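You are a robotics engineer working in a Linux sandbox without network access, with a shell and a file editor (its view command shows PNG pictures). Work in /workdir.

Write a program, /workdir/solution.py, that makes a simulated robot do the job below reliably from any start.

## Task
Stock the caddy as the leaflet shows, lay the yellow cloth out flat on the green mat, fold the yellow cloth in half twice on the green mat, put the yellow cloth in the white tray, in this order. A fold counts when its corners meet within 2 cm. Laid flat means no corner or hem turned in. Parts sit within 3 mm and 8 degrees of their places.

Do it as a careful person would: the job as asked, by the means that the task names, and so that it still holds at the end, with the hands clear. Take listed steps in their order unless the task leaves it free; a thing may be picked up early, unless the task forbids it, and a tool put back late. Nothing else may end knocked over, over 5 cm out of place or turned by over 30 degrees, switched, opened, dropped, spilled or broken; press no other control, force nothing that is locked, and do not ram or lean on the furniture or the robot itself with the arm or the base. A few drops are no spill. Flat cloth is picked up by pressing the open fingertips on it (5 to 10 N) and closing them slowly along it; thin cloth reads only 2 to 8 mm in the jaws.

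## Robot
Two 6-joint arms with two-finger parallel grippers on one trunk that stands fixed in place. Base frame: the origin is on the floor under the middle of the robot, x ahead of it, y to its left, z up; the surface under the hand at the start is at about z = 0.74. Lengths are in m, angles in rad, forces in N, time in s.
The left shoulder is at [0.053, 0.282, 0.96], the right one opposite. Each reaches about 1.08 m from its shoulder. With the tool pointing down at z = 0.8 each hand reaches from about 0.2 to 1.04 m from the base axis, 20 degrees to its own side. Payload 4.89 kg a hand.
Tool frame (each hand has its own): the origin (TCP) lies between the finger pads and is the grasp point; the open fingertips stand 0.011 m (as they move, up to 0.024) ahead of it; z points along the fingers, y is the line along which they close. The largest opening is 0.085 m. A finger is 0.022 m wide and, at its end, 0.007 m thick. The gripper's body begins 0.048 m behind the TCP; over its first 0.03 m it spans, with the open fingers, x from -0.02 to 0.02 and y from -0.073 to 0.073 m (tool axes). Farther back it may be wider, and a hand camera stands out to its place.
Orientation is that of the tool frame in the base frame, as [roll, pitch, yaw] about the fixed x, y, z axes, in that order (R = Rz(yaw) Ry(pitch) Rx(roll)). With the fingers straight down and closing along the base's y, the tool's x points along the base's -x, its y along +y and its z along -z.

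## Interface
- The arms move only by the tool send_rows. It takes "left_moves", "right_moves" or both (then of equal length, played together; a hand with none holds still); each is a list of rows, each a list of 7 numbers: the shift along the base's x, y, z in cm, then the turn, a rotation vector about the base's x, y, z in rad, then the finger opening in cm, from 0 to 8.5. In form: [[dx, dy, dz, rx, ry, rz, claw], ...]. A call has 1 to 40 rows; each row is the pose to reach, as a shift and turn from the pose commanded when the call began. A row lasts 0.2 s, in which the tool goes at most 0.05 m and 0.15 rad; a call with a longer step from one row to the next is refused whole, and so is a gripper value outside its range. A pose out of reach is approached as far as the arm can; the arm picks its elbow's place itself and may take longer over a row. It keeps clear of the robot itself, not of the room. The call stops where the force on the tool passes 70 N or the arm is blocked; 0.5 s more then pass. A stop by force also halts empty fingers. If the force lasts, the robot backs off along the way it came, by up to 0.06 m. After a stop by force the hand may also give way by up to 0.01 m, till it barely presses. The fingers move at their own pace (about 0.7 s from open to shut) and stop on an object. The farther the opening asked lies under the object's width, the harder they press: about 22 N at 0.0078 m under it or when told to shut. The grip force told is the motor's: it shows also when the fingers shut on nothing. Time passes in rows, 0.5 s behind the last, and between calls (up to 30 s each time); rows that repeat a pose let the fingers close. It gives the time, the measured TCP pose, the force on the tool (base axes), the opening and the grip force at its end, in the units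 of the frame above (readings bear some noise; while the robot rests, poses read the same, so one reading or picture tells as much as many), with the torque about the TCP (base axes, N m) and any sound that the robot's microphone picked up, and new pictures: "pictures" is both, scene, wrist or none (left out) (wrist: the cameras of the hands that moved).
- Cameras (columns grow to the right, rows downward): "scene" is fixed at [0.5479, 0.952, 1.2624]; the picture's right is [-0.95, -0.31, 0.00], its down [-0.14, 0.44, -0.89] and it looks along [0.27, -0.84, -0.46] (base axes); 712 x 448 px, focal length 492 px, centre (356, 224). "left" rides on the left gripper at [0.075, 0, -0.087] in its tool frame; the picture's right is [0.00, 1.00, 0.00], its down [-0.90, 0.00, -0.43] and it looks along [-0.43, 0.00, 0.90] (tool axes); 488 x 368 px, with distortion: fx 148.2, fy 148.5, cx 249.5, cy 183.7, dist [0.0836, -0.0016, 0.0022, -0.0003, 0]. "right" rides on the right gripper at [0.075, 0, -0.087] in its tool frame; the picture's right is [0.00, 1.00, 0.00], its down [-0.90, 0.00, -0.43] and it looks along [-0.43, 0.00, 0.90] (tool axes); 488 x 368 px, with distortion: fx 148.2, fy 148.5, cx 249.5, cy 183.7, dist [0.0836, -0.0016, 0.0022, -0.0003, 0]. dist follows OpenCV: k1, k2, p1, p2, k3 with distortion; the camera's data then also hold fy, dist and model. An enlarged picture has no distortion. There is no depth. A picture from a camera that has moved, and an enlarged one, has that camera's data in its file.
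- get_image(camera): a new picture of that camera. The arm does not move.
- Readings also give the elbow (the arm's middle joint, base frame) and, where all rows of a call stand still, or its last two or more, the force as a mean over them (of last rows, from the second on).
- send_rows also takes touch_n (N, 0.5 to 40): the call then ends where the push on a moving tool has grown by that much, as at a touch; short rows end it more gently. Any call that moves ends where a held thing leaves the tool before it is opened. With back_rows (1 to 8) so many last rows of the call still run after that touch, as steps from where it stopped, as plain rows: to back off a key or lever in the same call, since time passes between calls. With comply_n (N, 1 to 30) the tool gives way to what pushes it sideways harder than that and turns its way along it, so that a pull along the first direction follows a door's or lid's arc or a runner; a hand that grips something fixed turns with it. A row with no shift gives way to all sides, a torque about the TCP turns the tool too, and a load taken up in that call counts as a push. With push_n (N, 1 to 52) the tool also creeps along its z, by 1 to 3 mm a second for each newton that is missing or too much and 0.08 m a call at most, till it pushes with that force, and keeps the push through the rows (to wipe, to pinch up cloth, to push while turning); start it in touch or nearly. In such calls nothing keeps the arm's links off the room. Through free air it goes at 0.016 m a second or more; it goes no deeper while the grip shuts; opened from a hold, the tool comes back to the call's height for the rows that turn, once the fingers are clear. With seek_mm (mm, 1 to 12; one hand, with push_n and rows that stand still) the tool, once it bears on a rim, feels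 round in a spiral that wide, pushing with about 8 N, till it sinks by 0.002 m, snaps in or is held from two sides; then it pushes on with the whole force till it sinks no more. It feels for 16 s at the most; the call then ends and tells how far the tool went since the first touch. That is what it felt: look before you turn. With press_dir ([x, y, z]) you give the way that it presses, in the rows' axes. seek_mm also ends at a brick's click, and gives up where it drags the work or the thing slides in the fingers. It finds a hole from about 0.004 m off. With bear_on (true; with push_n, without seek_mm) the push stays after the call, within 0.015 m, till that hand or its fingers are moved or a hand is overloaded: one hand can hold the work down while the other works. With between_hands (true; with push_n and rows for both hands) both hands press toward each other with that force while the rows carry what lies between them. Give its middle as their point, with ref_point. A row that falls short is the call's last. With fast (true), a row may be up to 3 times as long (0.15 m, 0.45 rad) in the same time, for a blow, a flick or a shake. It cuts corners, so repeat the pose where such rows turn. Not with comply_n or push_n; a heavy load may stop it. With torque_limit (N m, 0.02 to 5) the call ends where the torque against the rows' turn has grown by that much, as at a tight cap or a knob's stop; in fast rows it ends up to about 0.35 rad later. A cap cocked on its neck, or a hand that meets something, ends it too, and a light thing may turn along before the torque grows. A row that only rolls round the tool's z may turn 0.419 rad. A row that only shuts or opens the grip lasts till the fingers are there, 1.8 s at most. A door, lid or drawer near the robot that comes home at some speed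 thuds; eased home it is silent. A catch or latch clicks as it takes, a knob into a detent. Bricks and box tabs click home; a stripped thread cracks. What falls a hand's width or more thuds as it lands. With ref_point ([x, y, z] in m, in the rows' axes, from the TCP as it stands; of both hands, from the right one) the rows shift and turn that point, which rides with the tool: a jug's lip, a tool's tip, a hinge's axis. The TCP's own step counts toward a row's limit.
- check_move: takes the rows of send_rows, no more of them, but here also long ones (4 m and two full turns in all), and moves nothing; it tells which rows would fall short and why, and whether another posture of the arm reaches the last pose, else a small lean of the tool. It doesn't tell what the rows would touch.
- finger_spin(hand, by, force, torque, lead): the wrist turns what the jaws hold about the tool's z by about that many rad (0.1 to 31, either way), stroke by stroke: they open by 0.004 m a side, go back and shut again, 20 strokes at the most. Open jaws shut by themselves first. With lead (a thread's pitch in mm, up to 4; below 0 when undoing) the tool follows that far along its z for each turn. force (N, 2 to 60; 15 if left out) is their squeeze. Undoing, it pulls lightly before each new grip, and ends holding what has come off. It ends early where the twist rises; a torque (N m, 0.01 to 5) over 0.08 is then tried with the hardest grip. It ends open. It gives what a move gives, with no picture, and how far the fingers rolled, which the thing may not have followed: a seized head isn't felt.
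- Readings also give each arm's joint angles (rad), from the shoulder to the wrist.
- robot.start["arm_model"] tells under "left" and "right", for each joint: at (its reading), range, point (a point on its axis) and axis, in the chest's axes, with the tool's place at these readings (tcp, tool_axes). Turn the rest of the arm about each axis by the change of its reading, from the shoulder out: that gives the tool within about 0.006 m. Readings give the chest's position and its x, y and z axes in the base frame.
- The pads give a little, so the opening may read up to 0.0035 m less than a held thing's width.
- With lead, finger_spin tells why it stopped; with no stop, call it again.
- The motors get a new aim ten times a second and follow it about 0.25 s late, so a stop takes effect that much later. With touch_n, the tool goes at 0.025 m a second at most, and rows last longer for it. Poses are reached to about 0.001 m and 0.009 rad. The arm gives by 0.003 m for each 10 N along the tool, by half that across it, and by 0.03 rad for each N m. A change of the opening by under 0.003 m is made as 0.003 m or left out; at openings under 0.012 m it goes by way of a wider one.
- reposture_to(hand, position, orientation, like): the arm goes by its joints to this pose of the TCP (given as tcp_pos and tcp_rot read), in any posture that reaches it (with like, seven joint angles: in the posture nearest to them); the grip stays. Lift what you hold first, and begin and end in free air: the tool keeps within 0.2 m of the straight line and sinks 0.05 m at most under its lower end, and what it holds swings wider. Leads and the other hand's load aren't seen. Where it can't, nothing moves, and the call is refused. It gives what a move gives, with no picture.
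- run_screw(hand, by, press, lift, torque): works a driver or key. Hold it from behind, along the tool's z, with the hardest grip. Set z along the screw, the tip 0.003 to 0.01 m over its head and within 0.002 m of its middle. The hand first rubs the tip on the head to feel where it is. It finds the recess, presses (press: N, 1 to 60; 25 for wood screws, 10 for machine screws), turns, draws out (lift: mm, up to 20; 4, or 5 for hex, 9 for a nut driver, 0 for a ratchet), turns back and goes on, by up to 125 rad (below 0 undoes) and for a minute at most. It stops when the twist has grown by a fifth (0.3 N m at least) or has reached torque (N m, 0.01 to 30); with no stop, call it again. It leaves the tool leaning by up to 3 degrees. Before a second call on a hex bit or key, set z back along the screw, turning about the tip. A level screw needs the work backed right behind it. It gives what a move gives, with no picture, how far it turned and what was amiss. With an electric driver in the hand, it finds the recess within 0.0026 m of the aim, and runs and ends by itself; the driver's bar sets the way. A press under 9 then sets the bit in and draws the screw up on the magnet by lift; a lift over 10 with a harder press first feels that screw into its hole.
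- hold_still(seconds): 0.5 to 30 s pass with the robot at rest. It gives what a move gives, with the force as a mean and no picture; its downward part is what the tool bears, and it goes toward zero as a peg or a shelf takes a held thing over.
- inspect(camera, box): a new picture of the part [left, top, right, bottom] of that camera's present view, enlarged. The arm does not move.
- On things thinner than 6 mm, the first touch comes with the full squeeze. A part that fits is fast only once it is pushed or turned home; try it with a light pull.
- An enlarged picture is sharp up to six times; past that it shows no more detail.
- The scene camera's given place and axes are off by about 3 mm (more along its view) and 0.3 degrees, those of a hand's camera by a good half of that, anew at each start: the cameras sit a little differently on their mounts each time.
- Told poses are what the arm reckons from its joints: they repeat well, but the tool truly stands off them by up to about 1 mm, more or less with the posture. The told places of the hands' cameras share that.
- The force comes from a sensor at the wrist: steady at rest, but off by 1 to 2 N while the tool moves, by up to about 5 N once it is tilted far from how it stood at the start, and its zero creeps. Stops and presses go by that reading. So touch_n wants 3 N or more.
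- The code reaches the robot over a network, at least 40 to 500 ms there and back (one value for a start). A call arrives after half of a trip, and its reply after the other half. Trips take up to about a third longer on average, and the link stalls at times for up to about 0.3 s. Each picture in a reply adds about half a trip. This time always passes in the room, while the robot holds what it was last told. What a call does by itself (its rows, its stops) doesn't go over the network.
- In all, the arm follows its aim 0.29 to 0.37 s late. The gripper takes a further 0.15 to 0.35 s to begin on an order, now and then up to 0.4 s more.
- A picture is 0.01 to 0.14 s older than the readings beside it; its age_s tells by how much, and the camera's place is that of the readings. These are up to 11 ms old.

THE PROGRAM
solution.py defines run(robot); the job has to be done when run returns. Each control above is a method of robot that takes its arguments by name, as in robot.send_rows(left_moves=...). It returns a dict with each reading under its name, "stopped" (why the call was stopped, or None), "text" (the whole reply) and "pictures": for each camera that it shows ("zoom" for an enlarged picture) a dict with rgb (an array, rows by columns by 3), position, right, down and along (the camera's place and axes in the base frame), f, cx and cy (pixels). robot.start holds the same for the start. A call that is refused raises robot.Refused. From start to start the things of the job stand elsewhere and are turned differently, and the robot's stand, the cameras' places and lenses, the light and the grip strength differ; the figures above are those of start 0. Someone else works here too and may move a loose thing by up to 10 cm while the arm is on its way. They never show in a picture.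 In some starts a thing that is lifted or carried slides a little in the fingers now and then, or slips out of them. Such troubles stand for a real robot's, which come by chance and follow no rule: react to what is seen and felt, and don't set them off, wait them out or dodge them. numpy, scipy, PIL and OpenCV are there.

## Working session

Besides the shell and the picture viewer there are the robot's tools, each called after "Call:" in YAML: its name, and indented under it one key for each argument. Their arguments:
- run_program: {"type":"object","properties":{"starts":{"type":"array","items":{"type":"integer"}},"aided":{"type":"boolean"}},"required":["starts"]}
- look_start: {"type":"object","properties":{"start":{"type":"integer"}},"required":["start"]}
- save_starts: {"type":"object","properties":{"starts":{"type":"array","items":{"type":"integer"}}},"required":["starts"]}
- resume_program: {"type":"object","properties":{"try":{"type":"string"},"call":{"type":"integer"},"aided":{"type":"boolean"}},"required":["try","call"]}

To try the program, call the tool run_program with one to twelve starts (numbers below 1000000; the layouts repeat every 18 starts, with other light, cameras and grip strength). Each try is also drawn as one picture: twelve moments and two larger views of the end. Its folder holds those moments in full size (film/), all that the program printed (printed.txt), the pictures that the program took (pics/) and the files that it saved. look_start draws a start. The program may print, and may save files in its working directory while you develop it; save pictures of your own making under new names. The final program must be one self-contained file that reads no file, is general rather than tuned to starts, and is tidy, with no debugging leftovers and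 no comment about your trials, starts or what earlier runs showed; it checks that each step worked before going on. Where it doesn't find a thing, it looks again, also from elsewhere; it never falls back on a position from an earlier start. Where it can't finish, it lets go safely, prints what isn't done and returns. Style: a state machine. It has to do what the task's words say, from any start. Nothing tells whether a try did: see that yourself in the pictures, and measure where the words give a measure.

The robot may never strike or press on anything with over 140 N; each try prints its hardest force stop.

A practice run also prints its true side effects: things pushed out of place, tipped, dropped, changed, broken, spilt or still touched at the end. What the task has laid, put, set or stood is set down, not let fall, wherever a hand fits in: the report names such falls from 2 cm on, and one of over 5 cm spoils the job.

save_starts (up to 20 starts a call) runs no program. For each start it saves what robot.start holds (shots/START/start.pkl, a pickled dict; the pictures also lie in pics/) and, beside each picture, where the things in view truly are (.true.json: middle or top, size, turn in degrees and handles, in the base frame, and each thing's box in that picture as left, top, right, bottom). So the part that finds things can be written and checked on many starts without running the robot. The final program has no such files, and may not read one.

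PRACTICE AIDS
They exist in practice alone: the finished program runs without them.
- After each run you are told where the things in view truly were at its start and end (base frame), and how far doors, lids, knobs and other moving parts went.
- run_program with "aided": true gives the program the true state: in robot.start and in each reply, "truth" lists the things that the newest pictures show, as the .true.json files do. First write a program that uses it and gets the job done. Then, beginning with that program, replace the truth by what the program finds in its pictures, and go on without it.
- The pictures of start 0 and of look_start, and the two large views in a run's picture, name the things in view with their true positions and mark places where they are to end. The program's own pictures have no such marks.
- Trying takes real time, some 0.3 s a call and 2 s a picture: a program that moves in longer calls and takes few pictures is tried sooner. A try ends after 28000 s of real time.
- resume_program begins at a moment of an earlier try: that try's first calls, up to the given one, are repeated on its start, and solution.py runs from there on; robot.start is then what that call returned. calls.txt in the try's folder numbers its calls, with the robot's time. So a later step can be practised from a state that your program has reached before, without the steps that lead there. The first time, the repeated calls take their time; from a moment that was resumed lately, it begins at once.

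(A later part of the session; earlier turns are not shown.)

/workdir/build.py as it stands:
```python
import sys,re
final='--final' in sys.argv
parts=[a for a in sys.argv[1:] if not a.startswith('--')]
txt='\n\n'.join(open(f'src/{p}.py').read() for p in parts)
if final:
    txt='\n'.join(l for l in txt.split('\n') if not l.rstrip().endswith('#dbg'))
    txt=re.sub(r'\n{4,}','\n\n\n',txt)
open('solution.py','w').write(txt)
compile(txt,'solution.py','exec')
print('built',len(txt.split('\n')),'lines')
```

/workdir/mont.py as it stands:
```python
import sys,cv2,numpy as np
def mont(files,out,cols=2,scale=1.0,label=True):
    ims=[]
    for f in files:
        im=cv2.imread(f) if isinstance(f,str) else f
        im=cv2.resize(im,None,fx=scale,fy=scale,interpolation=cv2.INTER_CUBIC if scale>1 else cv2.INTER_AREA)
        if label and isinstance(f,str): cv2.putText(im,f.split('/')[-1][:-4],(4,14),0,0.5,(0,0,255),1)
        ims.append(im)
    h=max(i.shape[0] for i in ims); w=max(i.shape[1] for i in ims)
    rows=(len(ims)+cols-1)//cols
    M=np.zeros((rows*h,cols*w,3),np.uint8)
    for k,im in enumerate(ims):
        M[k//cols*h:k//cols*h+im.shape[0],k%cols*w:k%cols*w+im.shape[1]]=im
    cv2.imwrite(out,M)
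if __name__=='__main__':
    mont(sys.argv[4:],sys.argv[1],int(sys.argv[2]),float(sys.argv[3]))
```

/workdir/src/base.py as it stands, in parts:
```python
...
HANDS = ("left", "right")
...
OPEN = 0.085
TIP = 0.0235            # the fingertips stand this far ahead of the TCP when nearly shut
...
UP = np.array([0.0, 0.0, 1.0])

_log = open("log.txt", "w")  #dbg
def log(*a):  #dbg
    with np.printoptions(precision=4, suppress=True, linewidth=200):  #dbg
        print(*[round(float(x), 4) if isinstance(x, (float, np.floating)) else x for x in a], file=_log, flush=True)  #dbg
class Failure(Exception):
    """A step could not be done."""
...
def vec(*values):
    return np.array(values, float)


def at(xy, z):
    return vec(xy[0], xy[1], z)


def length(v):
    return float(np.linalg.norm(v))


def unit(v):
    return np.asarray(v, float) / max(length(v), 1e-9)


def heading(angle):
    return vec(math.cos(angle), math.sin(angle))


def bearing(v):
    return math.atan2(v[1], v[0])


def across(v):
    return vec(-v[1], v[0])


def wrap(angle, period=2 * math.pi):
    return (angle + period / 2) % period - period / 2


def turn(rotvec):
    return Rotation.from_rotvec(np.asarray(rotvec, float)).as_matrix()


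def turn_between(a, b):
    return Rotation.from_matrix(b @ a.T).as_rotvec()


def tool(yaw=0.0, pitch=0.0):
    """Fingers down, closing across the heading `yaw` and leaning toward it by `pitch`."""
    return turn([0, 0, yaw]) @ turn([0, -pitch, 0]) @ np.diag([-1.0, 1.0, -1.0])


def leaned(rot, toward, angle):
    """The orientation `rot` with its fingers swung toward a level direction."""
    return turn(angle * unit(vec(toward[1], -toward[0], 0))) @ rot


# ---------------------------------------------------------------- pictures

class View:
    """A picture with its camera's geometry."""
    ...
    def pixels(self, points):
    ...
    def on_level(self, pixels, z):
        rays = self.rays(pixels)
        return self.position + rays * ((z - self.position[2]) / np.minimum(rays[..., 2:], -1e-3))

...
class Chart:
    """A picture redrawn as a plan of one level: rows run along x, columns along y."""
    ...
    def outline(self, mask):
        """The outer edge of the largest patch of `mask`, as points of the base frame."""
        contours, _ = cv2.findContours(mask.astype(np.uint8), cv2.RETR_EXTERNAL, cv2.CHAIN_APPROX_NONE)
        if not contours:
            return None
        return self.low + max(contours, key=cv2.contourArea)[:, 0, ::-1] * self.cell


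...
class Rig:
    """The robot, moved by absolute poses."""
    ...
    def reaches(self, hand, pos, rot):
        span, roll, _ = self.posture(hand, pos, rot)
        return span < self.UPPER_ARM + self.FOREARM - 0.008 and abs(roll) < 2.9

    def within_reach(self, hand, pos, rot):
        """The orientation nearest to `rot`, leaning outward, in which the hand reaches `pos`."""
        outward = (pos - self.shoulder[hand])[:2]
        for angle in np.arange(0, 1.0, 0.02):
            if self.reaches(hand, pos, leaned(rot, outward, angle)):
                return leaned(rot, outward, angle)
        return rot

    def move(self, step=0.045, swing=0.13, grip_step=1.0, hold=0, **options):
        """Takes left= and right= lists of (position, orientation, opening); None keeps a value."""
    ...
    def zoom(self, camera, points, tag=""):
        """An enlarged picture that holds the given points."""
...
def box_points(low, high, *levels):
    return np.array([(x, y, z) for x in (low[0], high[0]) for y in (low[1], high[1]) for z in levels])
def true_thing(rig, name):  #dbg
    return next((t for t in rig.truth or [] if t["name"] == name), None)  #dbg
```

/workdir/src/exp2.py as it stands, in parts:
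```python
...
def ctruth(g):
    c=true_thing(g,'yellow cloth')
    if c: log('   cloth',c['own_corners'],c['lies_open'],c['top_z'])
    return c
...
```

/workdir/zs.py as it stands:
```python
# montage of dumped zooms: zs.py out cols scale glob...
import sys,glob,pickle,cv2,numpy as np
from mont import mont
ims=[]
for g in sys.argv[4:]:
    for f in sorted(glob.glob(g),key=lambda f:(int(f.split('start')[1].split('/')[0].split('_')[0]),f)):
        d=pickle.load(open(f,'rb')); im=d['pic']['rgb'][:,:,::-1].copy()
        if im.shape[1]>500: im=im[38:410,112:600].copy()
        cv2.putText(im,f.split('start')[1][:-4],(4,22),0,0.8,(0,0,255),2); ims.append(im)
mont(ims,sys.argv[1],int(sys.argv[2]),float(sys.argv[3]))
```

View /workdir/tmp/m.png

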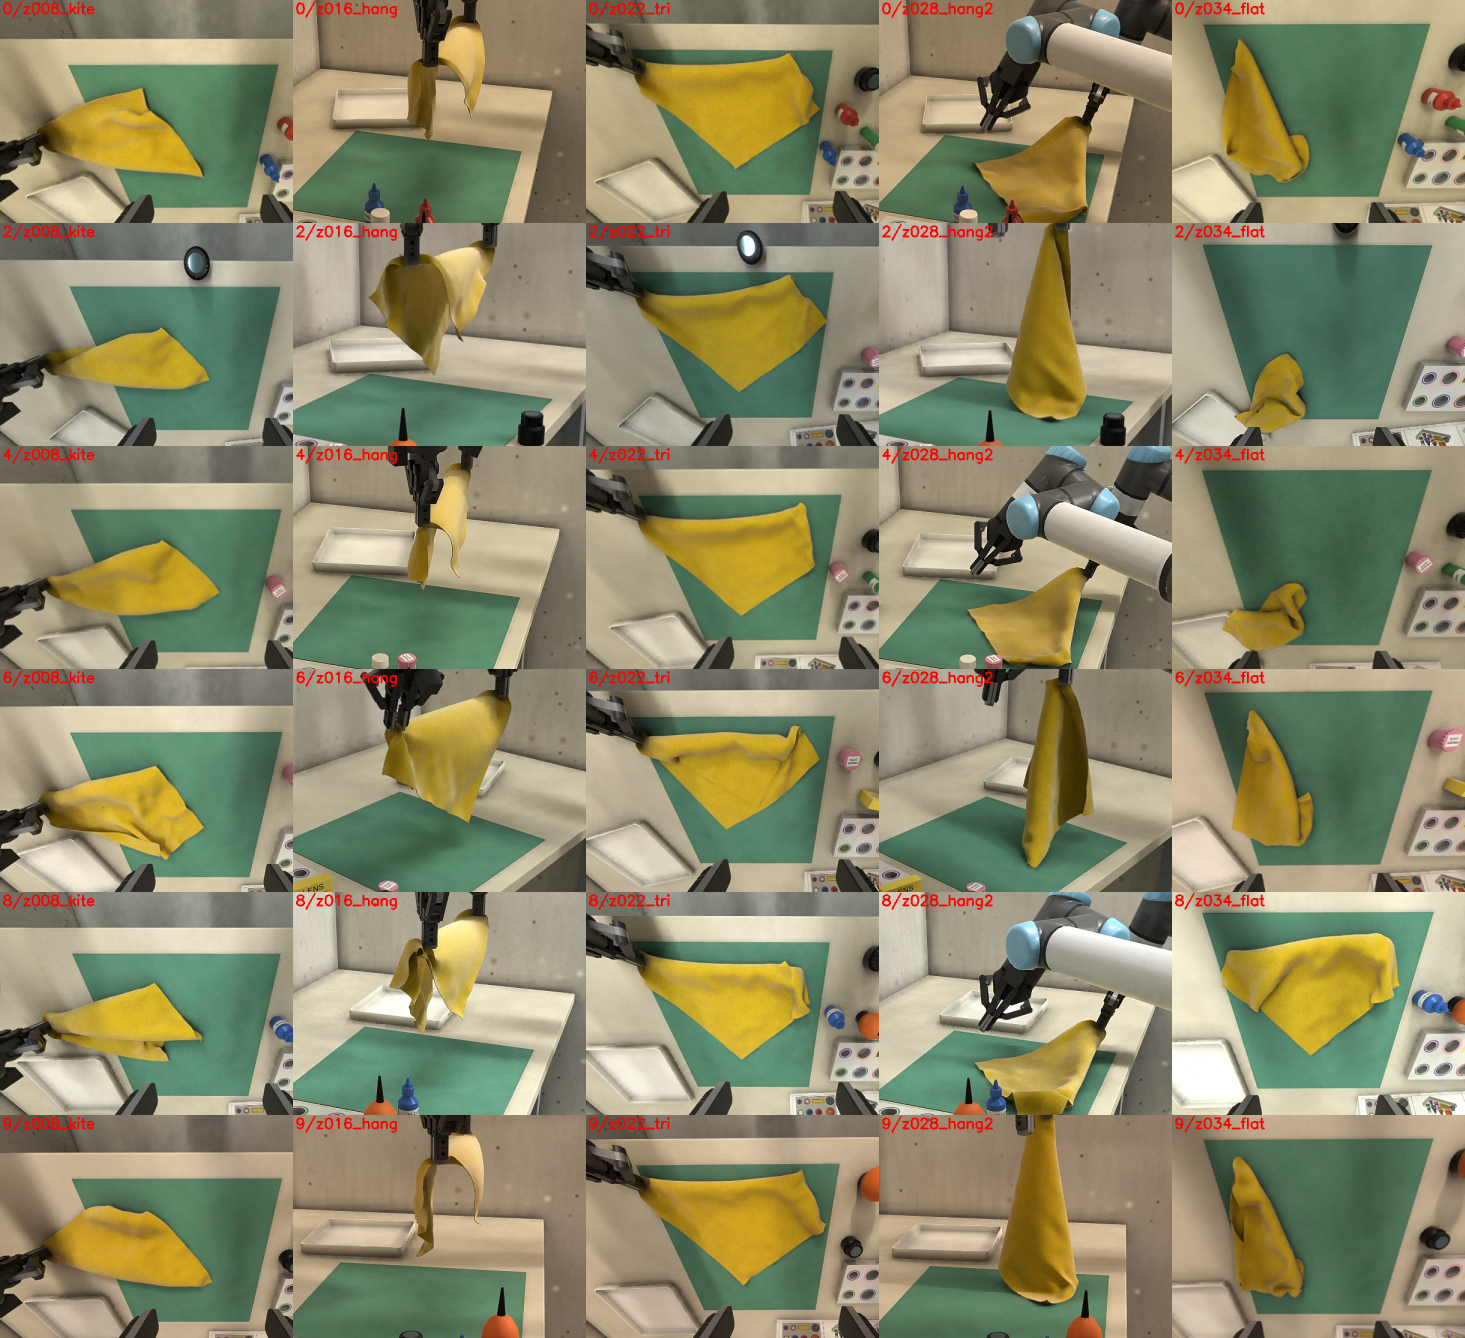

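```bash
cd /workdir; cut -c1-200 runs/004_start0/log.txt
```

```text
   cloth [[0.697, -0.3, 0.741], [0.743, -0.351, 0.741], [0.735, -0.356, 0.778], [0.627, -0.472, 0.741]] 0.29 0.799
  #1 t=1.3 l:[0.5503, 0.3503, 1.0508] F[-0.2, 0.0, 0.5] w0.0853 g0.0
  #2 t=3.8 r:[0.6438, -0.4577, 0.7783] F[-0.4, 0.3, 0.1] w0.0351 g0.0
  #3 t=5.5 r:[0.6446, -0.4583, 0.765] F[-0.8, -0.7, 0.0] w0.0351 g0.1 stopped in row 4 (right hand): the force on the tool changed by as much as was asked; the commanded pose now lies on the row's lin
  #4 t=9.4 r:[0.6448, -0.4585, 0.766] F[0.5, 1.1, 5.8] w0.0024 g17.5
  #5 t=15.5 r:[0.7596, 0.1002, 1.1466] F[0.5, 0.1, -1.0] w0.0024 g18.4
  #6 t=20.2 r:[0.7594, -0.3198, 0.7802] F[-0.9, 0.9, -1.1] w0.0024 g17.9
  #7 t=22.6 l:[0.7097, 0.0399, 1.0002] F[0.2, 0.9, 0.3] w0.0853 g0.1
  #8 zoom left kite
   cloth [[0.665, -0.081, 0.751], [0.875, 0.027, 0.757], [0.844, -0.116, 0.747], [0.766, -0.327, 0.745]] 0.49 0.782
A [ 0.7594 -0.3198] C [0.875  0.0222] 0.361
P [ 0.791  -0.0128] n [ 0.3846 -0.9231]
  #9 t=24.9 l:[0.7955, -0.0238, 0.7785] F[0.1, 0.1, 0.8] w0.0349 g0.1
  #10 t=26.4 l:[0.7962, -0.0238, 0.7676] F[-0.6, -0.1, 2.2] w0.0351 g0.4 stopped in row 4 (left hand): the force on the tool changed by as much as was asked; the commanded pose now lies on the row's l
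  #11 t=33.7 l:[0.7966, -0.025, 0.7679] F[-1.3, -2.0, 6.3] w0.0024 g21.6
span 0.2971
  #12 t=36.4 l:[0.7596, 0.0998, 1.0257] F[-0.3, -0.8, 0.1] w0.0024 g22.0 r:[0.7601, -0.1987, 1.0296] F[-0.4, 0.2, -1.0] w0.0024 g17.7
  #13 t=37.9 l:[0.7597, 0.0984, 1.0298] F[0.0, 0.2, 0.1] w0.0024 g21.3 r:[0.7601, -0.1986, 1.0296] F[-0.6, 0.0, -1.0] w0.0024 g17.9
  #14 t=39.4 l:[0.7601, 0.1037, 1.03] F[0.4, -0.6, 0.1] w0.0024 g21.9 r:[0.7598, -0.2036, 1.0303] F[0.0, 0.7, -1.0] w0.0024 g18.3
  #15 t=40.9 l:[0.7605, 0.1084, 1.0303] F[0.3, -1.5, -0.2] w0.0024 g21.9 r:[0.7604, -0.2084, 1.0303] F[-0.2, 3.3, -0.7] w0.0024 g17.4
  #16 zoom scene hang
   cloth [[0.708, 0.004, 0.885], [0.767, 0.171, 0.958], [0.802, -0.062, 0.804], [0.767, -0.215, 0.996]] 0.35 1.018
  #17 t=43.5 l:[0.9295, 0.0991, 1.0] F[1.0, 1.6, 0.2] w0.0024 g21.8 r:[0.9294, -0.199, 1.0001] F[0.7, 0.1, -0.8] w0.0024 g17.5
  #18 t=47.2 l:[0.6503, 0.0986, 0.7747] F[1.7, 0.2, 1.1] w0.0024 g21.7 r:[0.6498, -0.1979, 0.7753] F[1.1, 0.5, -0.1] w0.0024 g17.9
  #19 t=48.9 l:[0.6503, 0.0986, 0.7747] F[1.4, 0.7, 0.9] w0.0304 g0.1
  #20 t=50.0 l:[0.6301, 0.1184, 0.8343] F[1.1, 0.4, 0.4] w0.0304 g0.1
  #21 t=51.9 l:[0.7294, 0.0724, 1.0206] F[0.1, 0.6, 0.6] w0.0853 g0.1
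  #22 zoom left tri
   cloth [[0.779, 0.014, 0.743], [0.731, 0.154, 0.747], [0.897, -0.06, 0.75], [0.67, -0.205, 0.746]] 0.66 0.772
B [ 0.897  -0.0639] 0.281
  #23 t=55.5 l:[0.8716, -0.0728, 0.8218] F[1.1, 1.8, -0.6] w0.0351 g0.1 left hand out of reach, approached as far as the arm can: row 14 (row 14: joint 3 at its end (1 is at the shoulder); short by 0.
  #24 t=56.4 l:[0.8705, -0.0723, 0.8208] F[1.5, 1.7, -0.6] w0.0351 g0.1 left hand out of reach, approached as far as the arm can: row 1 (row 1: joint 3 at its end (1 is at the shoulder); short by 0.00
  #25 t=59.8 l:[0.8708, -0.0721, 0.7992] F[1.4, 2.1, -0.6] w0.0 g16.6
span 0.2541
  #26 t=61.5 l:[0.8699, -0.0722, 0.8392] F[1.3, 2.1, -1.0] w0.0 g17.2 r:[0.6498, -0.1983, 0.8048] F[0.9, 0.3, -1.7] w0.0024 g17.4
  #27 t=62.8 l:[0.8578, -0.0658, 0.8481] F[1.8, 2.1, -0.8] w0.0 g16.8 r:[0.6741, -0.2102, 0.8303] F[0.1, 0.3, -1.5] w0.0024 g17.3 left hand out of reach, approached as far as the arm can: row 2 (row 2
  #28 zoom scene hang2
   cloth [[0.775, -0.001, 0.743], [0.715, 0.152, 0.748], [0.897, -0.063, 0.751], [0.691, -0.217, 0.8]] 0.64 0.824
  #29 t=66.2 l:[0.959, 0.1075, 1.0403] F[1.6, 2.3, 0.1] w0.0 g16.6 r:[0.9602, -0.1462, 1.0402] F[1.0, -0.6, -1.0] w0.0024 g17.3
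  #30 t=69.9 l:[0.65, 0.1071, 0.7699] F[0.2, 1.3, -1.0] w0.0 g16.6 r:[0.6498, -0.1483, 0.7703] F[2.3, -0.4, 0.3] w0.0024 g17.7
  #31 t=71.7 l:[0.6502, 0.1072, 0.7701] F[0.6, 1.7, 1.3] w0.0308 g0.2 r:[0.6505, -0.1479, 0.7701] F[1.5, 0.2, -1.3] w0.0304 g0.0
  #32 t=76.8 l:[0.5506, 0.3501, 1.0496] F[0.7, -0.2, 0.7] w0.0853 g0.0 r:[0.6197, -0.1996, 0.9999] F[0.7, 0.6, -1.5] w0.0827 g0.0
  #33 t=78.7 r:[0.77, -0.0198, 1.03] F[0.2, -0.1, -1.7] w0.0827 g0.0
  #34 zoom right flat
   cloth [[0.881, -0.24, 0.741], [0.813, -0.052, 0.754], [0.903, -0.225, 0.743], [0.673, -0.153, 0.745]] 0.42 0.781
```

```bash
cd /workdir; cat > t1.py <<'EOF'
import pickle,glob,numpy as np,cv2,json
from mont import mont
exec(open('src/base.py').read().replace('open("log.txt", "w")','open("/dev/null","w")'))
ims=[]
for s in range(18):
    d=pickle.load(open(f'shots/{s}/start.pkl','rb'))
    th=json.load(open(f'shots/{s}/pics/000_right.true.json'))['things']
    c=[t for t in th if t['name']=='yellow cloth'][0]
    v=View(d['pictures']['right'])
    ctr=np.array(c['centre'][:2])
    ch=Chart(v,ctr-0.16,ctr+0.16,0.745,0.0015)
    f=ch.rgb.astype(float)+4
    Y=np.log(f[...,1]/f[...,2]); Rr=np.log(f[...,0]/f[...,1])
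    ok=f[...,1]>60
    tab=ok&(Y<0.45)&(Rr>-0.1)
    cl=ok&(Y>0.8)
    print(s,'table Y %.2f R %.2f'%(np.median(Y[tab]),np.median(Rr[tab])),'cloth Y',np.percentile(Y[cl],[5,50,95]).round(2),'R',np.percentile(Rr[cl],[1,50,99]).round(2))
    im=ch.rgb[:,:,::-1].copy()
    for k,p in enumerate(c['own_corners']):
        q=(v.on_level(v.pixels(p),0.745)[:2]-ch.low)/ch.cell
        cv2.putText(im,str(k),(int(q[1])-4,int(q[0])+4),0,0.4,(0,0,255),1)
    ims.append(im)
mont(ims,'tmp/m.png',6,1.0)
EOF
python3 t1.py
```

```text
0 table Y 0.25 R 0.08 cloth Y [0.89 1.35 1.65] R [0.18 0.21 0.26]
1 table Y 0.17 R 0.04 cloth Y [0.83 1.16 1.45] R [0.12 0.15 0.23]
2 table Y 0.13 R 0.04 cloth Y [0.85 1.2  1.5 ] R [0.15 0.17 0.24]
3 table Y 0.21 R 0.07 cloth Y [0.84 1.17 1.51] R [0.16 0.19 0.24]
4 table Y 0.20 R 0.07 cloth Y [0.85 1.23 1.56] R [0.17 0.2  0.27]
5 table Y 0.17 R 0.08 cloth Y [0.83 1.07 1.46] R [0.17 0.2  0.26]
6 table Y 0.18 R 0.10 cloth Y [0.84 1.12 1.44] R [0.18 0.22 0.29]
7 table Y 0.15 R 0.04 cloth Y [0.84 1.18 1.48] R [0.14 0.16 0.21]
8 table Y 0.14 R 0.02 cloth Y [0.82 1.05 1.32] R [0.09 0.14 0.23]
9 table Y 0.19 R 0.12 cloth Y [0.84 1.17 1.54] R [0.21 0.25 0.33]
10 table Y 0.17 R 0.08 cloth Y [0.85 1.19 1.6 ] R [0.18 0.21 0.28]
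11 table Y 0.17 R 0.09 cloth Y [0.84 1.12 1.57] R [0.15 0.21 0.33]
12 table Y 0.14 R 0.02 cloth Y [0.83 1.04 1.36] R [-0.    0.12  0.23]
13 table Y 0.22 R 0.07 cloth Y [0.84 1.15 1.65] R [0.16 0.2  0.28]
14 table Y 0.20 R 0.08 cloth Y [0.85 1.23 1.53] R [0.17 0.21 0.27]
15 table Y 0.19 R 0.11 cloth Y [0.86 1.2  1.55] R [0.22 0.24 0.3 ]
16 table Y 0.18 R 0.10 cloth Y [0.84 1.16 1.45] R [0.2  0.22 0.27]
17 table Y 0.16 R 0.06 cloth Y [0.83 1.13 1.48] R [0.14 0.19 0.26]
```

View /workdir/tmp/m.png

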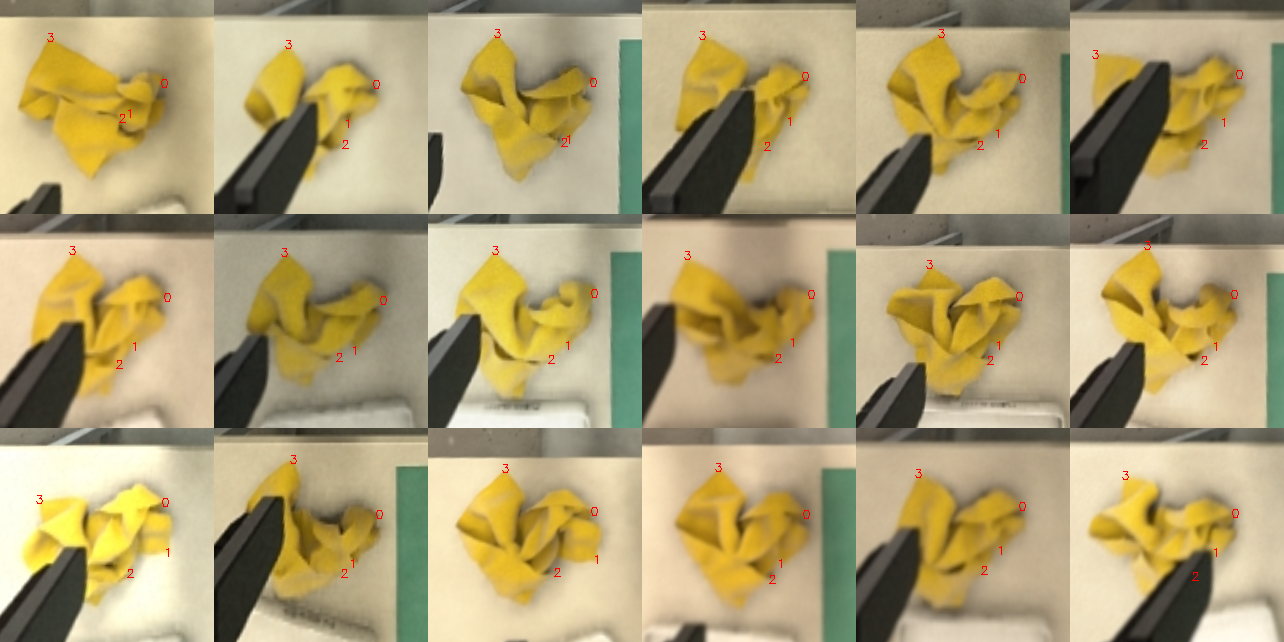

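```bash
cd /workdir; cat > src/exp3.py <<'EOF'
SIDE=0.275
MAT_Z=0.742
def cloth_mask(rgb):
    f = rgb.astype(np.float32) + 4
    yellow, red = np.log(f[..., 1] / f[..., 2]), np.log(f[..., 0] / f[..., 1])
    plain = (f[..., 1] > 70) & (yellow < 0.5) & (red > -0.15)
    bench = np.median(yellow[plain]) if plain.sum() > 200 else 0.2
    return ndimage.binary_fill_holes(ndimage.binary_opening((yellow > bench + 0.3) & (red > -0.1) & (red < 0.5) & (f[..., 1] > 25), iterations=1))

def resample(outline, step=0.001):
    closed = ndimage.gaussian_filter1d(outline, 1.0, axis=0, mode="wrap")
    closed = np.vstack([closed, closed[:1]])
    run = np.r_[0, np.cumsum(np.linalg.norm(np.diff(closed, axis=0), axis=1))]
    marks = np.arange(0, run[-1], step)
    points = np.stack([np.interp(marks, run, closed[:, k]) for k in (0, 1)], 1)
    area = np.sum(points[:, 0] * np.roll(points[:, 1], -1) - points[:, 1] * np.roll(points[:, 0], -1))
    return points if area > 0 else points[::-1]

def fit_line(points):
    middle = points.mean(0)
    direction = np.linalg.svd(points - middle, full_matrices=False)[2][0]
    direction *= np.sign(direction @ (points[-1] - points[0]))
    return middle, direction, float(np.sqrt(np.mean(((points - middle) @ across(direction)) ** 2)))

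class Corner:
    def __init__(self, outline, index):
        self.index = index
        (p, a, ra), (q, b, rb) = (fit_line(outline[(index + s * np.arange(5, 32)) % len(outline)]) for s in (1, -1))
        self.hems = a, b
        self.angle = math.acos(np.clip(a @ b, -1, 1))
        self.inward = unit(a + b)
        sine = a @ across(b)
        self.tip = p + a * ((q - p) @ across(b)) / sine if abs(sine) > 0.3 else outline[index]
        self.blunt = float(np.linalg.norm(outline - self.tip, axis=1).min())
        self.flaw = abs(self.angle - math.pi / 2) / 0.15 + self.blunt / 0.0015 + (ra + rb) / 0.0006
    def __repr__(s): return f"C({s.tip.round(3)} a{math.degrees(s.angle):.0f} b{s.blunt*1000:.1f} f{s.flaw:.1f})"

def find_corners(outline):
    ahead, behind = np.roll(outline, -15, 0) - outline, np.roll(outline, 15, 0) - outline
    angle = np.arctan2(ahead[:, 0] * behind[:, 1] - ahead[:, 1] * behind[:, 0], (ahead * behind).sum(1)) % (2 * math.pi)
    peaks = (angle == ndimage.minimum_filter1d(angle, 31, mode="wrap")) & (angle < 2.4)
    return [Corner(outline, i) for i in np.flatnonzero(peaks)]

def ctruth(g):
    c=true_thing(g,'yellow cloth')
    if c: log('   cloth',c['own_corners'],c['lies_open'],c['top_z'])
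    return c

class Cloth:
    def __init__(self, rig):
        self.rig = rig
    def pose(self, hand, pos, rot, opening=None):
        return pos, self.rig.within_reach(hand, pos, rot), opening
    def park(self, hand):
        s = 1 if hand == "left" else -1
        return vec(0.55, s * 0.34, 1.03), tool(), OPEN
    def look(self, hand, low, high, tag, pos=None):
        rig = self.rig
        middle = (vec(*low) + vec(*high)) / 2
        pos = at(middle + vec(-0.05, 0), 1.03) if pos is None else pos
        rig.move(**{hand: [self.pose(hand, pos, tool(0, 0.2), OPEN)]})
        chart = Chart(rig.zoom(hand, box_points(low, high, MAT_Z), tag), low, high, 0.745)
        self.truth = ctruth(rig)
        return resample(chart.outline(cloth_mask(chart.rgb)))
    def pinch_pose(self, hand, point, direction, near=0.0):
        yaw = near + wrap(bearing(direction) - math.pi / 2 - near, math.pi)
        sign = np.sign(heading(yaw) @ (point - self.rig.shoulder[hand][:2]))
        for pitch in np.arange(0, 0.7, 0.03):
            rot = tool(yaw, sign * pitch)
            pos = at(point + sign * heading(yaw) * min(0.006, 0.04 * pitch), MAT_Z + 0.001 + 0.011 * math.sin(pitch)) - TIP * rot[:, 2]
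            if self.rig.reaches(hand, pos + 0.03 * UP, rot):
                log('pinch',hand,point,'yaw',yaw,'pitch',sign*pitch)
                return pos, rot
        raise Failure("out of reach")
    def pinch(self, opening=0.035, force=7, **poses):
        rig = self.rig
        rig.move(**{h: [self.pose(h, p + 0.07 * UP, r, opening), (p + 0.03 * UP, r, None), (p + 0.007 * UP, r, None)] for h, (p, r) in poses.items()})
        rig.move(**{h: [(None, None, opening)] * 5 + [(None, None, 0.0)] for h in poses}, grip_step=0.009, hold=1, push_n=force, press_dir=[0, 0, -1])
    def tip(self, hand):
        return self.rig.pos(hand) + TIP * self.rig.rot(hand)[:, 2]
    def carry(self, ways, rots, **options):
        """ways: per hand list of fingertip places"""
        out = {}
        for h in ways:
            out[h] = []
            for i,p in enumerate(ways[h]):
                r0 = rots[h][i] if isinstance(rots[h],list) else rots[h]
                r = self.rig.within_reach(h, p - TIP * r0[:, 2], r0)
                out[h].append((p - TIP * r[:, 2], r, None))
        stop=self.rig.move(**out, **options)
        if stop: log('STOP',stop)
    def pair(self, marks, span, y, rots, **options):
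        self.carry({h: [vec(x, y + s * span / 2, z) for x, z in marks] for h, s in (("left", 1), ("right", -1))}, rots, **options)
    def release(self, hands, away, opening=0.03):
        rig = self.rig
        rig.move(**{h: [(None, None, opening)] for h in hands}, hold=1)
        rig.move(**{h: [self.pose(h, rig.pos(h) + vec(*away[h], 0.05), rig.rot(h))] for h in hands})
    def level(self,h):
        y=self.rig.rot(h)[:,1]
        return bearing(y)-math.pi/2

    def flatten(self,mat):
        rig=self.rig
        rig.move(left=[self.park('left')])
        o=self.look('right',(0.55,mat[1]-0.55),(0.98,mat[1]-0.12),'heap')
        cs=find_corners(o); log(cs)
        c=min(cs,key=lambda c:c.flaw)
        self.pinch(right=self.pinch_pose('right',c.tip+c.inward*PAR['inset'],c.inward))
        x0=mat[0]-0.06; yC=mat[1]+0.13
        p=self.tip('right')
        self.carry({'right':[at(p,0.95),at(p,1.13),vec(x0,yC,1.13)]},{'right':[rig.rot('right'),rig.rot('right'),tool()]},hold=3)
        self.carry({'right':[vec(x0,yC-0.43*t,1.13-0.375*min(1,t*1.05)) for t in np.linspace(0,1,6)[1:]]},{'right':tool()},step=0.035)
        A=self.tip('right')[:2]
        o=self.look('left',(x0-0.18,A[1]+0.05),(x0+0.18,A[1]+0.46),'kite',vec(x0-0.05,A[1]+0.36,1.0))
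        dist=np.linalg.norm(o-A,axis=1); i=dist.argmax(); C=o[i]; ax=unit(C-A)
        log('A',A,'C',C,dist.max())
        best=[]
        for s in (1,-1):
            seg=o[(i+s*np.arange(10,100))%len(o)]
            m,e,res=fit_line(seg)
            P=seg[-12]; lat=(P-A)@across(ax)
            best.append((abs(lat)-10*res,P,fit_line(seg[-25:])[1],lat))
        log(best)
        _,P,e,lat=max(best,key=lambda b:b[0])
        n=across(e); n=n*np.sign(n@(A-P))
        self.pinch(left=self.pinch_pose('left',P+n*0.014,n))
        Pp=self.tip('left')[:2]; span=length(Pp-A)
        rl=tool(self.level('left')+wrap(math.pi/2-bearing(Pp-A)))
        rots={'left':rl,'right':tool()}
        y=mat[1]-0.02
        self.pair([(x0,0.82)],span-0.01,(A[1]+Pp[1])/2,rots)
        xs=mat[0]-0.19
        self.pair([(x0,0.95),(xs,1.0)],span,y,rots,hold=2)
        self.pair([(xs+0.29*t,1.0-0.245*min(1,t*1.1)) for t in np.linspace(0,1,6)[1:]],span,y,rots,step=0.035)
        self.release(['left'],{'left':(0.0,0.02)})
        A=self.tip('right')[:2]
        o=self.look('left',(A[0]-0.32,A[1]-0.03),(A[0]+0.04,A[1]+0.40),'tri',vec(A[0]-0.14,A[1]+0.26,1.0))
        cs=find_corners(o); log(cs,[length(c.tip-A) for c in cs])
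        B=min(cs,key=lambda c:c.tip[0])
        self.pinch(left=self.pinch_pose('left',B.tip+B.inward*PAR['inset'],B.inward,near=-0.5))
        Pp=self.tip('left')[:2]; log('span',length(Pp-A))
        span=SIDE-PAR['inset']*1.41-0.01
        spin=wrap(math.pi/2-bearing(Pp-A))
        yl=self.level('left')+spin
        yl2=yl+wrap(math.pi/2-yl,math.pi)
        yr=math.pi/2*np.sign(lat)
        log('yaws',yl,yl2,yr)
        mid=(A+Pp)/2
        self.carry({'left':[at(Pp,0.80)],'right':[at(A,0.80)]},{h:rig.rot(h) for h in HANDS})
        self.pair([(mid[0],0.92)],span-0.02,mid[1],{'left':tool(yl),'right':tool(yr/2)})
        self.lay(mat,span,{'left':tool(yl2),'right':tool(yr)})
    def lay(self,mat,span,rots):
        rig=self.rig
        self.pair([(mat[0]-0.02,1.05)],span,mat[1],rots,hold=2)
        if PAR.get('probe'):
            for e in (0.01,0.02): self.pair([(mat[0]-0.02,1.05)],span+e,mat[1],rots,hold=2)
        rig.zoom('scene',box_points((mat[0]-0.1,mat[1]-0.2),(mat[0]+0.1,mat[1]+0.2),0.74,1.1),'hang2'); ctruth(rig)
        rots={h:leaned(r,(1,0),0.45) for h,r in rots.items()}
        xs=mat[0]+0.165; xe=mat[0]-0.15
        self.pair([(xs,1.025)],span,mat[1],rots,hold=2)
        self.pair([(xs+(xe-xs)*t,1.025-0.272*min(1,t*1.1)) for t in np.linspace(0,1,6)[1:]],span,mat[1],rots,step=0.035)
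        self.release(HANDS,{'left':(-0.03,0.01),'right':(-0.03,-0.01)})
    def survey(self,mat,tag):
        rig=self.rig
        rig.move(left=[self.park('left')],right=[self.pose('right',vec(mat[0]-0.07,mat[1]-0.06,1.0),tool(0,0.2),OPEN)])
        o=self.look('right',mat-0.21,mat+0.21,tag)
        cs=find_corners(o); log(tag,cs,'area',cv2.contourArea((o*1000).astype(np.float32)))
        return o,cs
    def quad(self,o,cs):
        m=o.mean(0)
        return {k:max(cs,key=lambda c:(c.tip-m)@vec(*k)) for k in ((1,1),(1,-1),(-1,1),(-1,-1))}
    def fold1(self,mat,q):
        rig=self.rig; ins=PAR['inset']
        far={'left':q[1,1],'right':q[1,-1]}; near={'left':q[-1,1],'right':q[-1,-1]}
        self.pinch(**{h:self.pinch_pose(h,c.tip+c.inward*ins,c.inward) for h,c in far.items()})
        ways={};rots={}
        for h,s in (('left',1),('right',-1)):
            a=self.tip(h)[:2]; b=near[h].tip+near[h].inward*ins+vec(PAR['short'],0)
            ts=np.linspace(0,1,11)[1:]
            ways[h]=[at(a+(b-a)*(1-math.cos(math.pi*t))/2,0.745+0.012*t+PAR['arc']*math.sin(math.pi*t)) for t in ts]
            r0=rig.rot(h); r1=leaned(tool(-s*math.pi/2),(1,0),PAR['lean'])
            rv=turn_between(r0,r1)
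            rots[h]=[turn(rv*min(1,t*1.3))@r0 for t in ts]
        self.carry(ways,rots,step=0.025,hold=2)
        rig.zoom('scene',box_points(mat-0.17,mat+0.17,0.74,0.8),'f1held'); ctruth(rig)
        self.release(HANDS,{'left':(-0.03,0.0),'right':(-0.03,0.0)})
    def fold2(self,mat,q):
        rig=self.rig; ins=PAR['inset2']
        a=(q[1,1].tip+q[-1,1].tip)/2; b=(q[1,-1].tip+q[-1,-1].tip)/2; d=unit(b-a)
        a=a+d*ins; b=b-d*(ins+PAR['short'])
        self.pinch(opening=PAR['open2'],right=self.pinch_pose('right',a,d))
        ts=np.linspace(0,1,11)[1:]
        r0=rig.rot('right'); r1=leaned(tool(self.level('right')),-d,PAR['lean']); rv=turn_between(r0,r1)
        self.carry({'right':[at(a+(b-a)*(1-math.cos(math.pi*t))/2,0.745+0.016*t+PAR['arc']*math.sin(math.pi*t)) for t in ts]},{'right':[turn(rv*t)@r0 for t in ts]},step=0.025,hold=2)
        rig.zoom('scene',box_points(mat-0.17,mat+0.17,0.74,0.8),'f2held'); ctruth(rig)
        self.release(['right'],{'right':d*0.03})

PAR=dict(inset=0.02,inset2=0.02,open2=0.04,short=0.0,arc=0.10,lean=0.5,probe=True)
def run(robot):
    g=Rig(robot); w=Cloth(g)
    if int(round(robot.start['left_tcp_pos'][0]*1e4))%2: PAR.update(inset=0.013,inset2=0.013)
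    log(PAR)
    g.move(right=[(vec(0.68,-0.2,1.03),tool(0,0.2),OPEN)],pictures='wrist'); g.truth=g.last['truth']
    mat=vec(*true_thing(g,'green mat')['top'])[:2]
    try:
        w.flatten(mat)
        o,cs=w.survey(mat,'flat')
        w.fold1(mat,w.quad(o,cs))
        o,cs=w.survey(mat,'half')
        w.fold2(mat,w.quad(o,cs))
        o,cs=w.survey(mat,'quarter')
    except Exception as e:
        import traceback; log(traceback.format_exc()); print(e)
EOF
python3 build.py base exp3
```

```text
built 465 lines
```

Call:
run_program:
  starts: [0,2,4,6,9,10]
  aided: true

```text
start 0: the program ran to its end; ended at 82 s after 34 calls; force stops 0; side effects: none; picture: runs/005_start0/film.png
truly, at the start (base frame, m): air blower middle [0.714, 0.305, 0.802], turned -87.0 degrees; acetone dropper middle [0.736, 0.206, 0.785], turned 82.0 degrees; alcohol dropper middle [0.827, 0.185, 0.785], turned 103.0 degrees; swab tube middle [0.786, 0.275, 0.787], turned 131.0 degrees; inspection loupe middle [0.674, 0.237, 0.763], turned -80.0 degrees; lens tissue pack middle [0.709, 0.521, 0.771], turned 114.0 degrees; finger cot tub middle [0.777, 0.381, 0.765], turned -3.0 degrees; lens brush middle [0.696, 0.436, 0.786], turned -100.0 degrees; yellow cloth middle [0.731, -0.386, 0.759], its own corners [[0.697, -0.3, 0.741], [0.743, -0.351, 0.741], [0.735, -0.356, 0.778], [0.627, -0.472, 0.741]], 29% lying open; green mat top [0.82, -0.02, 0.742], turned -90.0 degrees; white tray top [0.999, -0.338, 0.744], turned -70.0 degrees; white tray middle [0.999, -0.338, 0.752], turned -70.0 degrees; cleaning caddy middle [0.89, 0.34, 0.754], turned -90.0 degrees
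truly, at the end (base frame, m): air blower middle [0.714, 0.305, 0.802], turned -87.0 degrees; acetone dropper middle [0.736, 0.206, 0.785], turned 82.0 degrees; alcohol dropper middle [0.827, 0.185, 0.785], turned 103.0 degrees; swab tube middle [0.786, 0.275, 0.787], turned 131.0 degrees; inspection loupe middle [0.674, 0.237, 0.763], turned -80.0 degrees; lens tissue pack middle [0.709, 0.521, 0.771], turned 114.0 degrees; finger cot tub middle [0.777, 0.381, 0.765], turned -3.0 degrees; lens brush middle [0.696, 0.436, 0.786], turned -100.0 degrees; yellow cloth middle [0.827, -0.13, 0.758], its own corners [[0.927, -0.204, 0.743], [0.812, 0.0, 0.746], [0.906, -0.182, 0.748], [0.686, -0.144, 0.756]], 34% lying open; green mat top [0.82, -0.02, 0.742], turned -90.0 degrees; white tray top [0.999, -0.338, 0.744], turned -70.0 degrees; cleaning caddy middle [0.89, 0.34, 0.754], turned -90.0 degrees
out of reach

start 2: the program ran to its end; ended at 148 s after 52 calls; force stops 0; side effects: none; picture: runs/005_start2/film.png
truly, at the start (base frame, m): air blower middle [0.675, 0.298, 0.802], turned 11.0 degrees; acetone dropper middle [0.912, 0.545, 0.785], turned -122.0 degrees; alcohol dropper middle [0.726, 0.484, 0.785], turned 168.0 degrees; swab tube middle [0.782, 0.422, 0.787], turned -135.0 degrees; inspection loupe middle [0.601, 0.021, 0.763], turned 76.0 degrees; lens tissue pack middle [0.716, 0.566, 0.771], turned 134.0 degrees; finger cot tub middle [0.784, 0.277, 0.765], turned -65.0 degrees; lens brush middle [0.658, 0.426, 0.786], turned -96.0 degrees; yellow cloth middle [0.73, -0.333, 0.757], its own corners [[0.696, -0.244, 0.741], [0.782, -0.28, 0.742], [0.783, -0.289, 0.746], [0.622, -0.39, 0.741]], 26% lying open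; green mat top [0.82, -0.02, 0.742], turned -90.0 degrees; white tray top [1.053, -0.322, 0.744], turned -55.0 degrees; cleaning caddy middle [0.89, 0.34, 0.754], turned -90.0 degrees
truly, at the end (base frame, m): air blower middle [0.675, 0.298, 0.802], turned 11.0 degrees; acetone dropper middle [0.912, 0.545, 0.785], turned -122.0 degrees; alcohol dropper middle [0.726, 0.484, 0.785], turned 168.0 degrees; swab tube middle [0.782, 0.422, 0.787], turned -135.0 degrees; inspection loupe middle [0.601, 0.021, 0.763], turned 76.0 degrees; lens tissue pack middle [0.716, 0.566, 0.771], turned 134.0 degrees; finger cot tub middle [0.784, 0.277, 0.765], turned -65.0 degrees; lens brush middle [0.658, 0.426, 0.786], turned -96.0 degrees; yellow cloth middle [0.811, -0.129, 0.756], its own corners [[0.827, -0.164, 0.762], [0.801, -0.02, 0.743], [0.933, -0.189, 0.749], [0.675, -0.134, 0.749]], 34% lying open; green mat top [0.82, -0.02, 0.742], turned -90.0 degrees; white tray top [1.053, -0.322, 0.744], turned -55.0 degrees; cleaning caddy middle [0.89, 0.34, 0.754], turned -90.0 degrees

start 4: the program ran to its end; ended at 132 s after 52 calls; force stops 0; side effects: none; picture: runs/005_start4/film.png
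truly, at the start (base frame, m): air blower middle [0.719, 0.278, 0.802], turned -97.0 degrees; acetone dropper middle [0.621, 0.379, 0.785], turned -100.0 degrees; alcohol dropper middle [0.65, 0.483, 0.785], turned 34.0 degrees; swab tube middle [0.785, 0.213, 0.787], turned 52.0 degrees; inspection loupe middle [0.705, 0.195, 0.763], turned -122.0 degrees; lens tissue pack middle [0.751, 0.44, 0.771], turned -11.0 degrees; finger cot tub middle [0.765, 0.13, 0.765], turned -42.0 degrees; lens brush middle [0.629, 0.302, 0.786], turned -92.0 degrees; yellow cloth middle [0.708, -0.403, 0.758], its own corners [[0.668, -0.313, 0.741], [0.75, -0.349, 0.743], [0.763, -0.375, 0.75], [0.599, -0.436, 0.741]], 27% lying open; green mat top [0.82, -0.07, 0.742], turned -90.0 degrees; white tray top [1.015, -0.374, 0.744], turned -79.0 degrees
truly, at the end (base frame, m): air blower middle [0.719, 0.278, 0.802], turned -97.0 degrees; acetone dropper middle [0.621, 0.379, 0.785], turned -100.0 degrees; alcohol dropper middle [0.65, 0.483, 0.785], turned 34.0 degrees; swab tube middle [0.785, 0.213, 0.787], turned 52.0 degrees; inspection loupe middle [0.705, 0.195, 0.763], turned -122.0 degrees; lens tissue pack middle [0.751, 0.44, 0.771], turned -11.0 degrees; finger cot tub middle [0.765, 0.13, 0.765], turned -42.0 degrees; lens brush middle [0.629, 0.302, 0.786], turned -92.0 degrees; yellow cloth middle [0.835, -0.163, 0.752], its own corners [[0.908, -0.175, 0.743], [0.892, -0.1, 0.743], [0.913, -0.103, 0.752], [0.683, -0.165, 0.755]], 36% lying open; green mat top [0.82, -0.07, 0.742], turned -90.0 degrees; white tray top [0.991, -0.368, 0.744], turned -85.0 degrees; cleaning caddy middle [0.89, 0.29, 0.754], turned -90.0 degrees

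start 6: the program ran to its end; ended at 139 s after 52 calls; force stops 0; side effects: none; picture: runs/005_start6/film.png
truly, at the start (base frame, m): air blower middle [0.932, 0.526, 0.802], turned -87.0 degrees; acetone dropper middle [0.836, 0.424, 0.785], turned 69.0 degrees; alcohol dropper middle [0.761, 0.556, 0.785], turned -146.0 degrees; swab tube middle [0.687, 0.313, 0.787], turned -136.0 degrees; inspection loupe middle [0.747, 0.28, 0.763], turned 89.0 degrees; lens tissue pack middle [0.83, 0.284, 0.771], turned -103.0 degrees; finger cot tub middle [0.745, 0.198, 0.765], turned -87.0 degrees; lens brush middle [0.691, 0.266, 0.786], turned -101.0 degrees; yellow cloth middle [0.766, -0.376, 0.757], its own corners [[0.73, -0.285, 0.746], [0.806, -0.333, 0.743], [0.811, -0.349, 0.77], [0.663, -0.429, 0.741]], 30% lying open; green mat top [0.87, -0.02, 0.742], turned -90.0 degrees; white tray top [1.028, -0.371, 0.744], turned -73.0 degrees; cleaning caddy middle [0.94, 0.34, 0.754], turned -90.0 degrees
truly, at the end (base frame, m): air blower middle [0.932, 0.526, 0.802], turned -87.0 degrees; acetone dropper middle [0.836, 0.424, 0.785], turned 69.0 degrees; alcohol dropper middle [0.761, 0.556, 0.785], turned -146.0 degrees; swab tube middle [0.687, 0.313, 0.787], turned -136.0 degrees; inspection loupe middle [0.747, 0.28, 0.763], turned 89.0 degrees; lens tissue pack middle [0.83, 0.284, 0.771], turned -103.0 degrees; finger cot tub middle [0.745, 0.198, 0.765], turned -87.0 degrees; lens brush middle [0.691, 0.266, 0.786], turned -101.0 degrees; yellow cloth middle [0.884, -0.129, 0.759], its own corners [[0.966, -0.218, 0.741], [0.902, -0.036, 0.743], [0.926, -0.077, 0.781], [0.793, -0.111, 0.755]], 31% lying open; green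 mat top [0.87, -0.02, 0.742], turned -90.0 degrees; white tray top [1.028, -0.371, 0.744], turned -73.0 degrees

start 9: the program ran to its end; ended at 122 s after 52 calls; force stops 0; side effects: none; picture: runs/005_start9/film.png
truly, at the start (base frame, m): air blower middle [0.709, 0.272, 0.802], turned 57.0 degrees; acetone dropper middle [0.805, 0.45, 0.785], turned -109.0 degrees; alcohol dropper middle [0.752, 0.354, 0.785], turned 64.0 degrees; swab tube middle [0.7, 0.594, 0.787], turned 168.0 degrees; inspection loupe middle [0.832, 0.269, 0.763], turned 149.0 degrees; lens tissue pack middle [0.827, 0.598, 0.771], turned 101.0 degrees; finger cot tub middle [0.727, 0.415, 0.765], turned 109.0 degrees; lens brush middle [0.819, 0.521, 0.786], turned -87.0 degrees; yellow cloth middle [0.787, -0.271, 0.758], its own corners [[0.751, -0.176, 0.741], [0.821, -0.203, 0.743], [0.835, -0.226, 0.755], [0.692, -0.365, 0.741]], 26% lying open; green mat top [0.87, 0.03, 0.742], turned -90.0 degrees; white tray top [1.056, -0.307, 0.744], turned -88.0 degrees
truly, at the end (base frame, m): air blower middle [0.709, 0.272, 0.802], turned 57.0 degrees; acetone dropper middle [0.805, 0.45, 0.785], turned -109.0 degrees; alcohol dropper middle [0.752, 0.354, 0.785], turned 64.0 degrees; swab tube middle [0.7, 0.594, 0.787], turned 168.0 degrees; inspection loupe middle [0.832, 0.269, 0.763], turned 149.0 degrees; lens tissue pack middle [0.827, 0.598, 0.771], turned 101.0 degrees; finger cot tub middle [0.727, 0.415, 0.765], turned 109.0 degrees; lens brush middle [0.819, 0.521, 0.786], turned -87.0 degrees; yellow cloth middle [0.799, 0.006, 0.758], its own corners [[0.942, 0.02, 0.743], [0.801, -0.008, 0.782], [0.715, 0.143, 0.743], [0.765,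 -0.101, 0.743]], 33% lying open; green mat top [0.87, 0.03, 0.742], turned -90.0 degrees; white tray top [1.056, -0.307, 0.744], turned -88.0 degrees

start 10: the program ran to its end; ended at 93 s after 34 calls; force stops 0; side effects: none; picture: runs/005_start10/film.png
truly, at the start (base frame, m): air blower middle [0.734, 0.259, 0.802], turned 102.0 degrees; acetone dropper middle [0.725, 0.153, 0.785], turned 93.0 degrees; alcohol dropper middle [0.834, 0.199, 0.785], turned -170.0 degrees; swab tube middle [0.687, 0.407, 0.787], turned 177.0 degrees; inspection loupe middle [0.82, 0.273, 0.763], turned -50.0 degrees; lens tissue pack middle [0.787, 0.384, 0.771], turned 70.0 degrees; finger cot tub middle [0.778, 0.156, 0.765], turned -6.0 degrees; lens brush middle [0.678, 0.325, 0.786], turned -95.0 degrees; yellow cloth middle [0.754, -0.436, 0.761], its own corners [[0.717, -0.351, 0.748], [0.794, -0.381, 0.741], [0.807, -0.393, 0.754], [0.671, -0.487, 0.741]], 24% lying open; green mat top [0.87, -0.07, 0.742], turned -90.0 degrees; white tray top [0.981, -0.402, 0.744], turned -92.0 degrees; white tray middle [0.981, -0.402, 0.752], turned -92.0 degrees
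truly, at the end (base frame, m): air blower middle [0.734, 0.259, 0.802], turned 102.0 degrees; acetone dropper middle [0.725, 0.153, 0.785], turned 93.0 degrees; alcohol dropper middle [0.834, 0.199, 0.785], turned -170.0 degrees; swab tube middle [0.687, 0.407, 0.787], turned 177.0 degrees; inspection loupe middle [0.82, 0.273, 0.763], turned -50.0 degrees; lens tissue pack middle [0.787, 0.384, 0.771], turned 70.0 degrees; finger cot tub middle [0.778, 0.156, 0.765], turned -6.0 degrees; lens brush middle [0.678, 0.325, 0.786], turned -95.0 degrees; yellow cloth middle [0.895, -0.184, 0.755], its own corners [[0.969, -0.267, 0.742], [0.943, -0.125, 0.755], [0.98, -0.287, 0.741], [0.721, -0.191, 0.743]], 40% lying open; green mat top [0.87, -0.07, 0.742], turned -90.0 degrees; white tray top [0.981, -0.402, 0.744], turned -92.0 degrees
out of reach
```

```bash
cd /workdir; python3 zs.py tmp/m.png 8 0.48 'runs/005_*/z*_[ktfq]*.pkl' 'runs/005_*/z*_ha*.pkl'; sed -i 's/^for g in sys.argv\[4:\]:/for g in [0]:/; s/sorted(glob.glob(g),/sorted(set(sum([glob.glob(x) for x in sys.argv[4:]],[])),/' zs.py;  python3 zs.py tmp/m.png 8 0.48 'runs/005_*/z*_[ktfq]*.pkl' 'runs/005_*/z*_ha*.pkl'
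```

```text
(no output)
```

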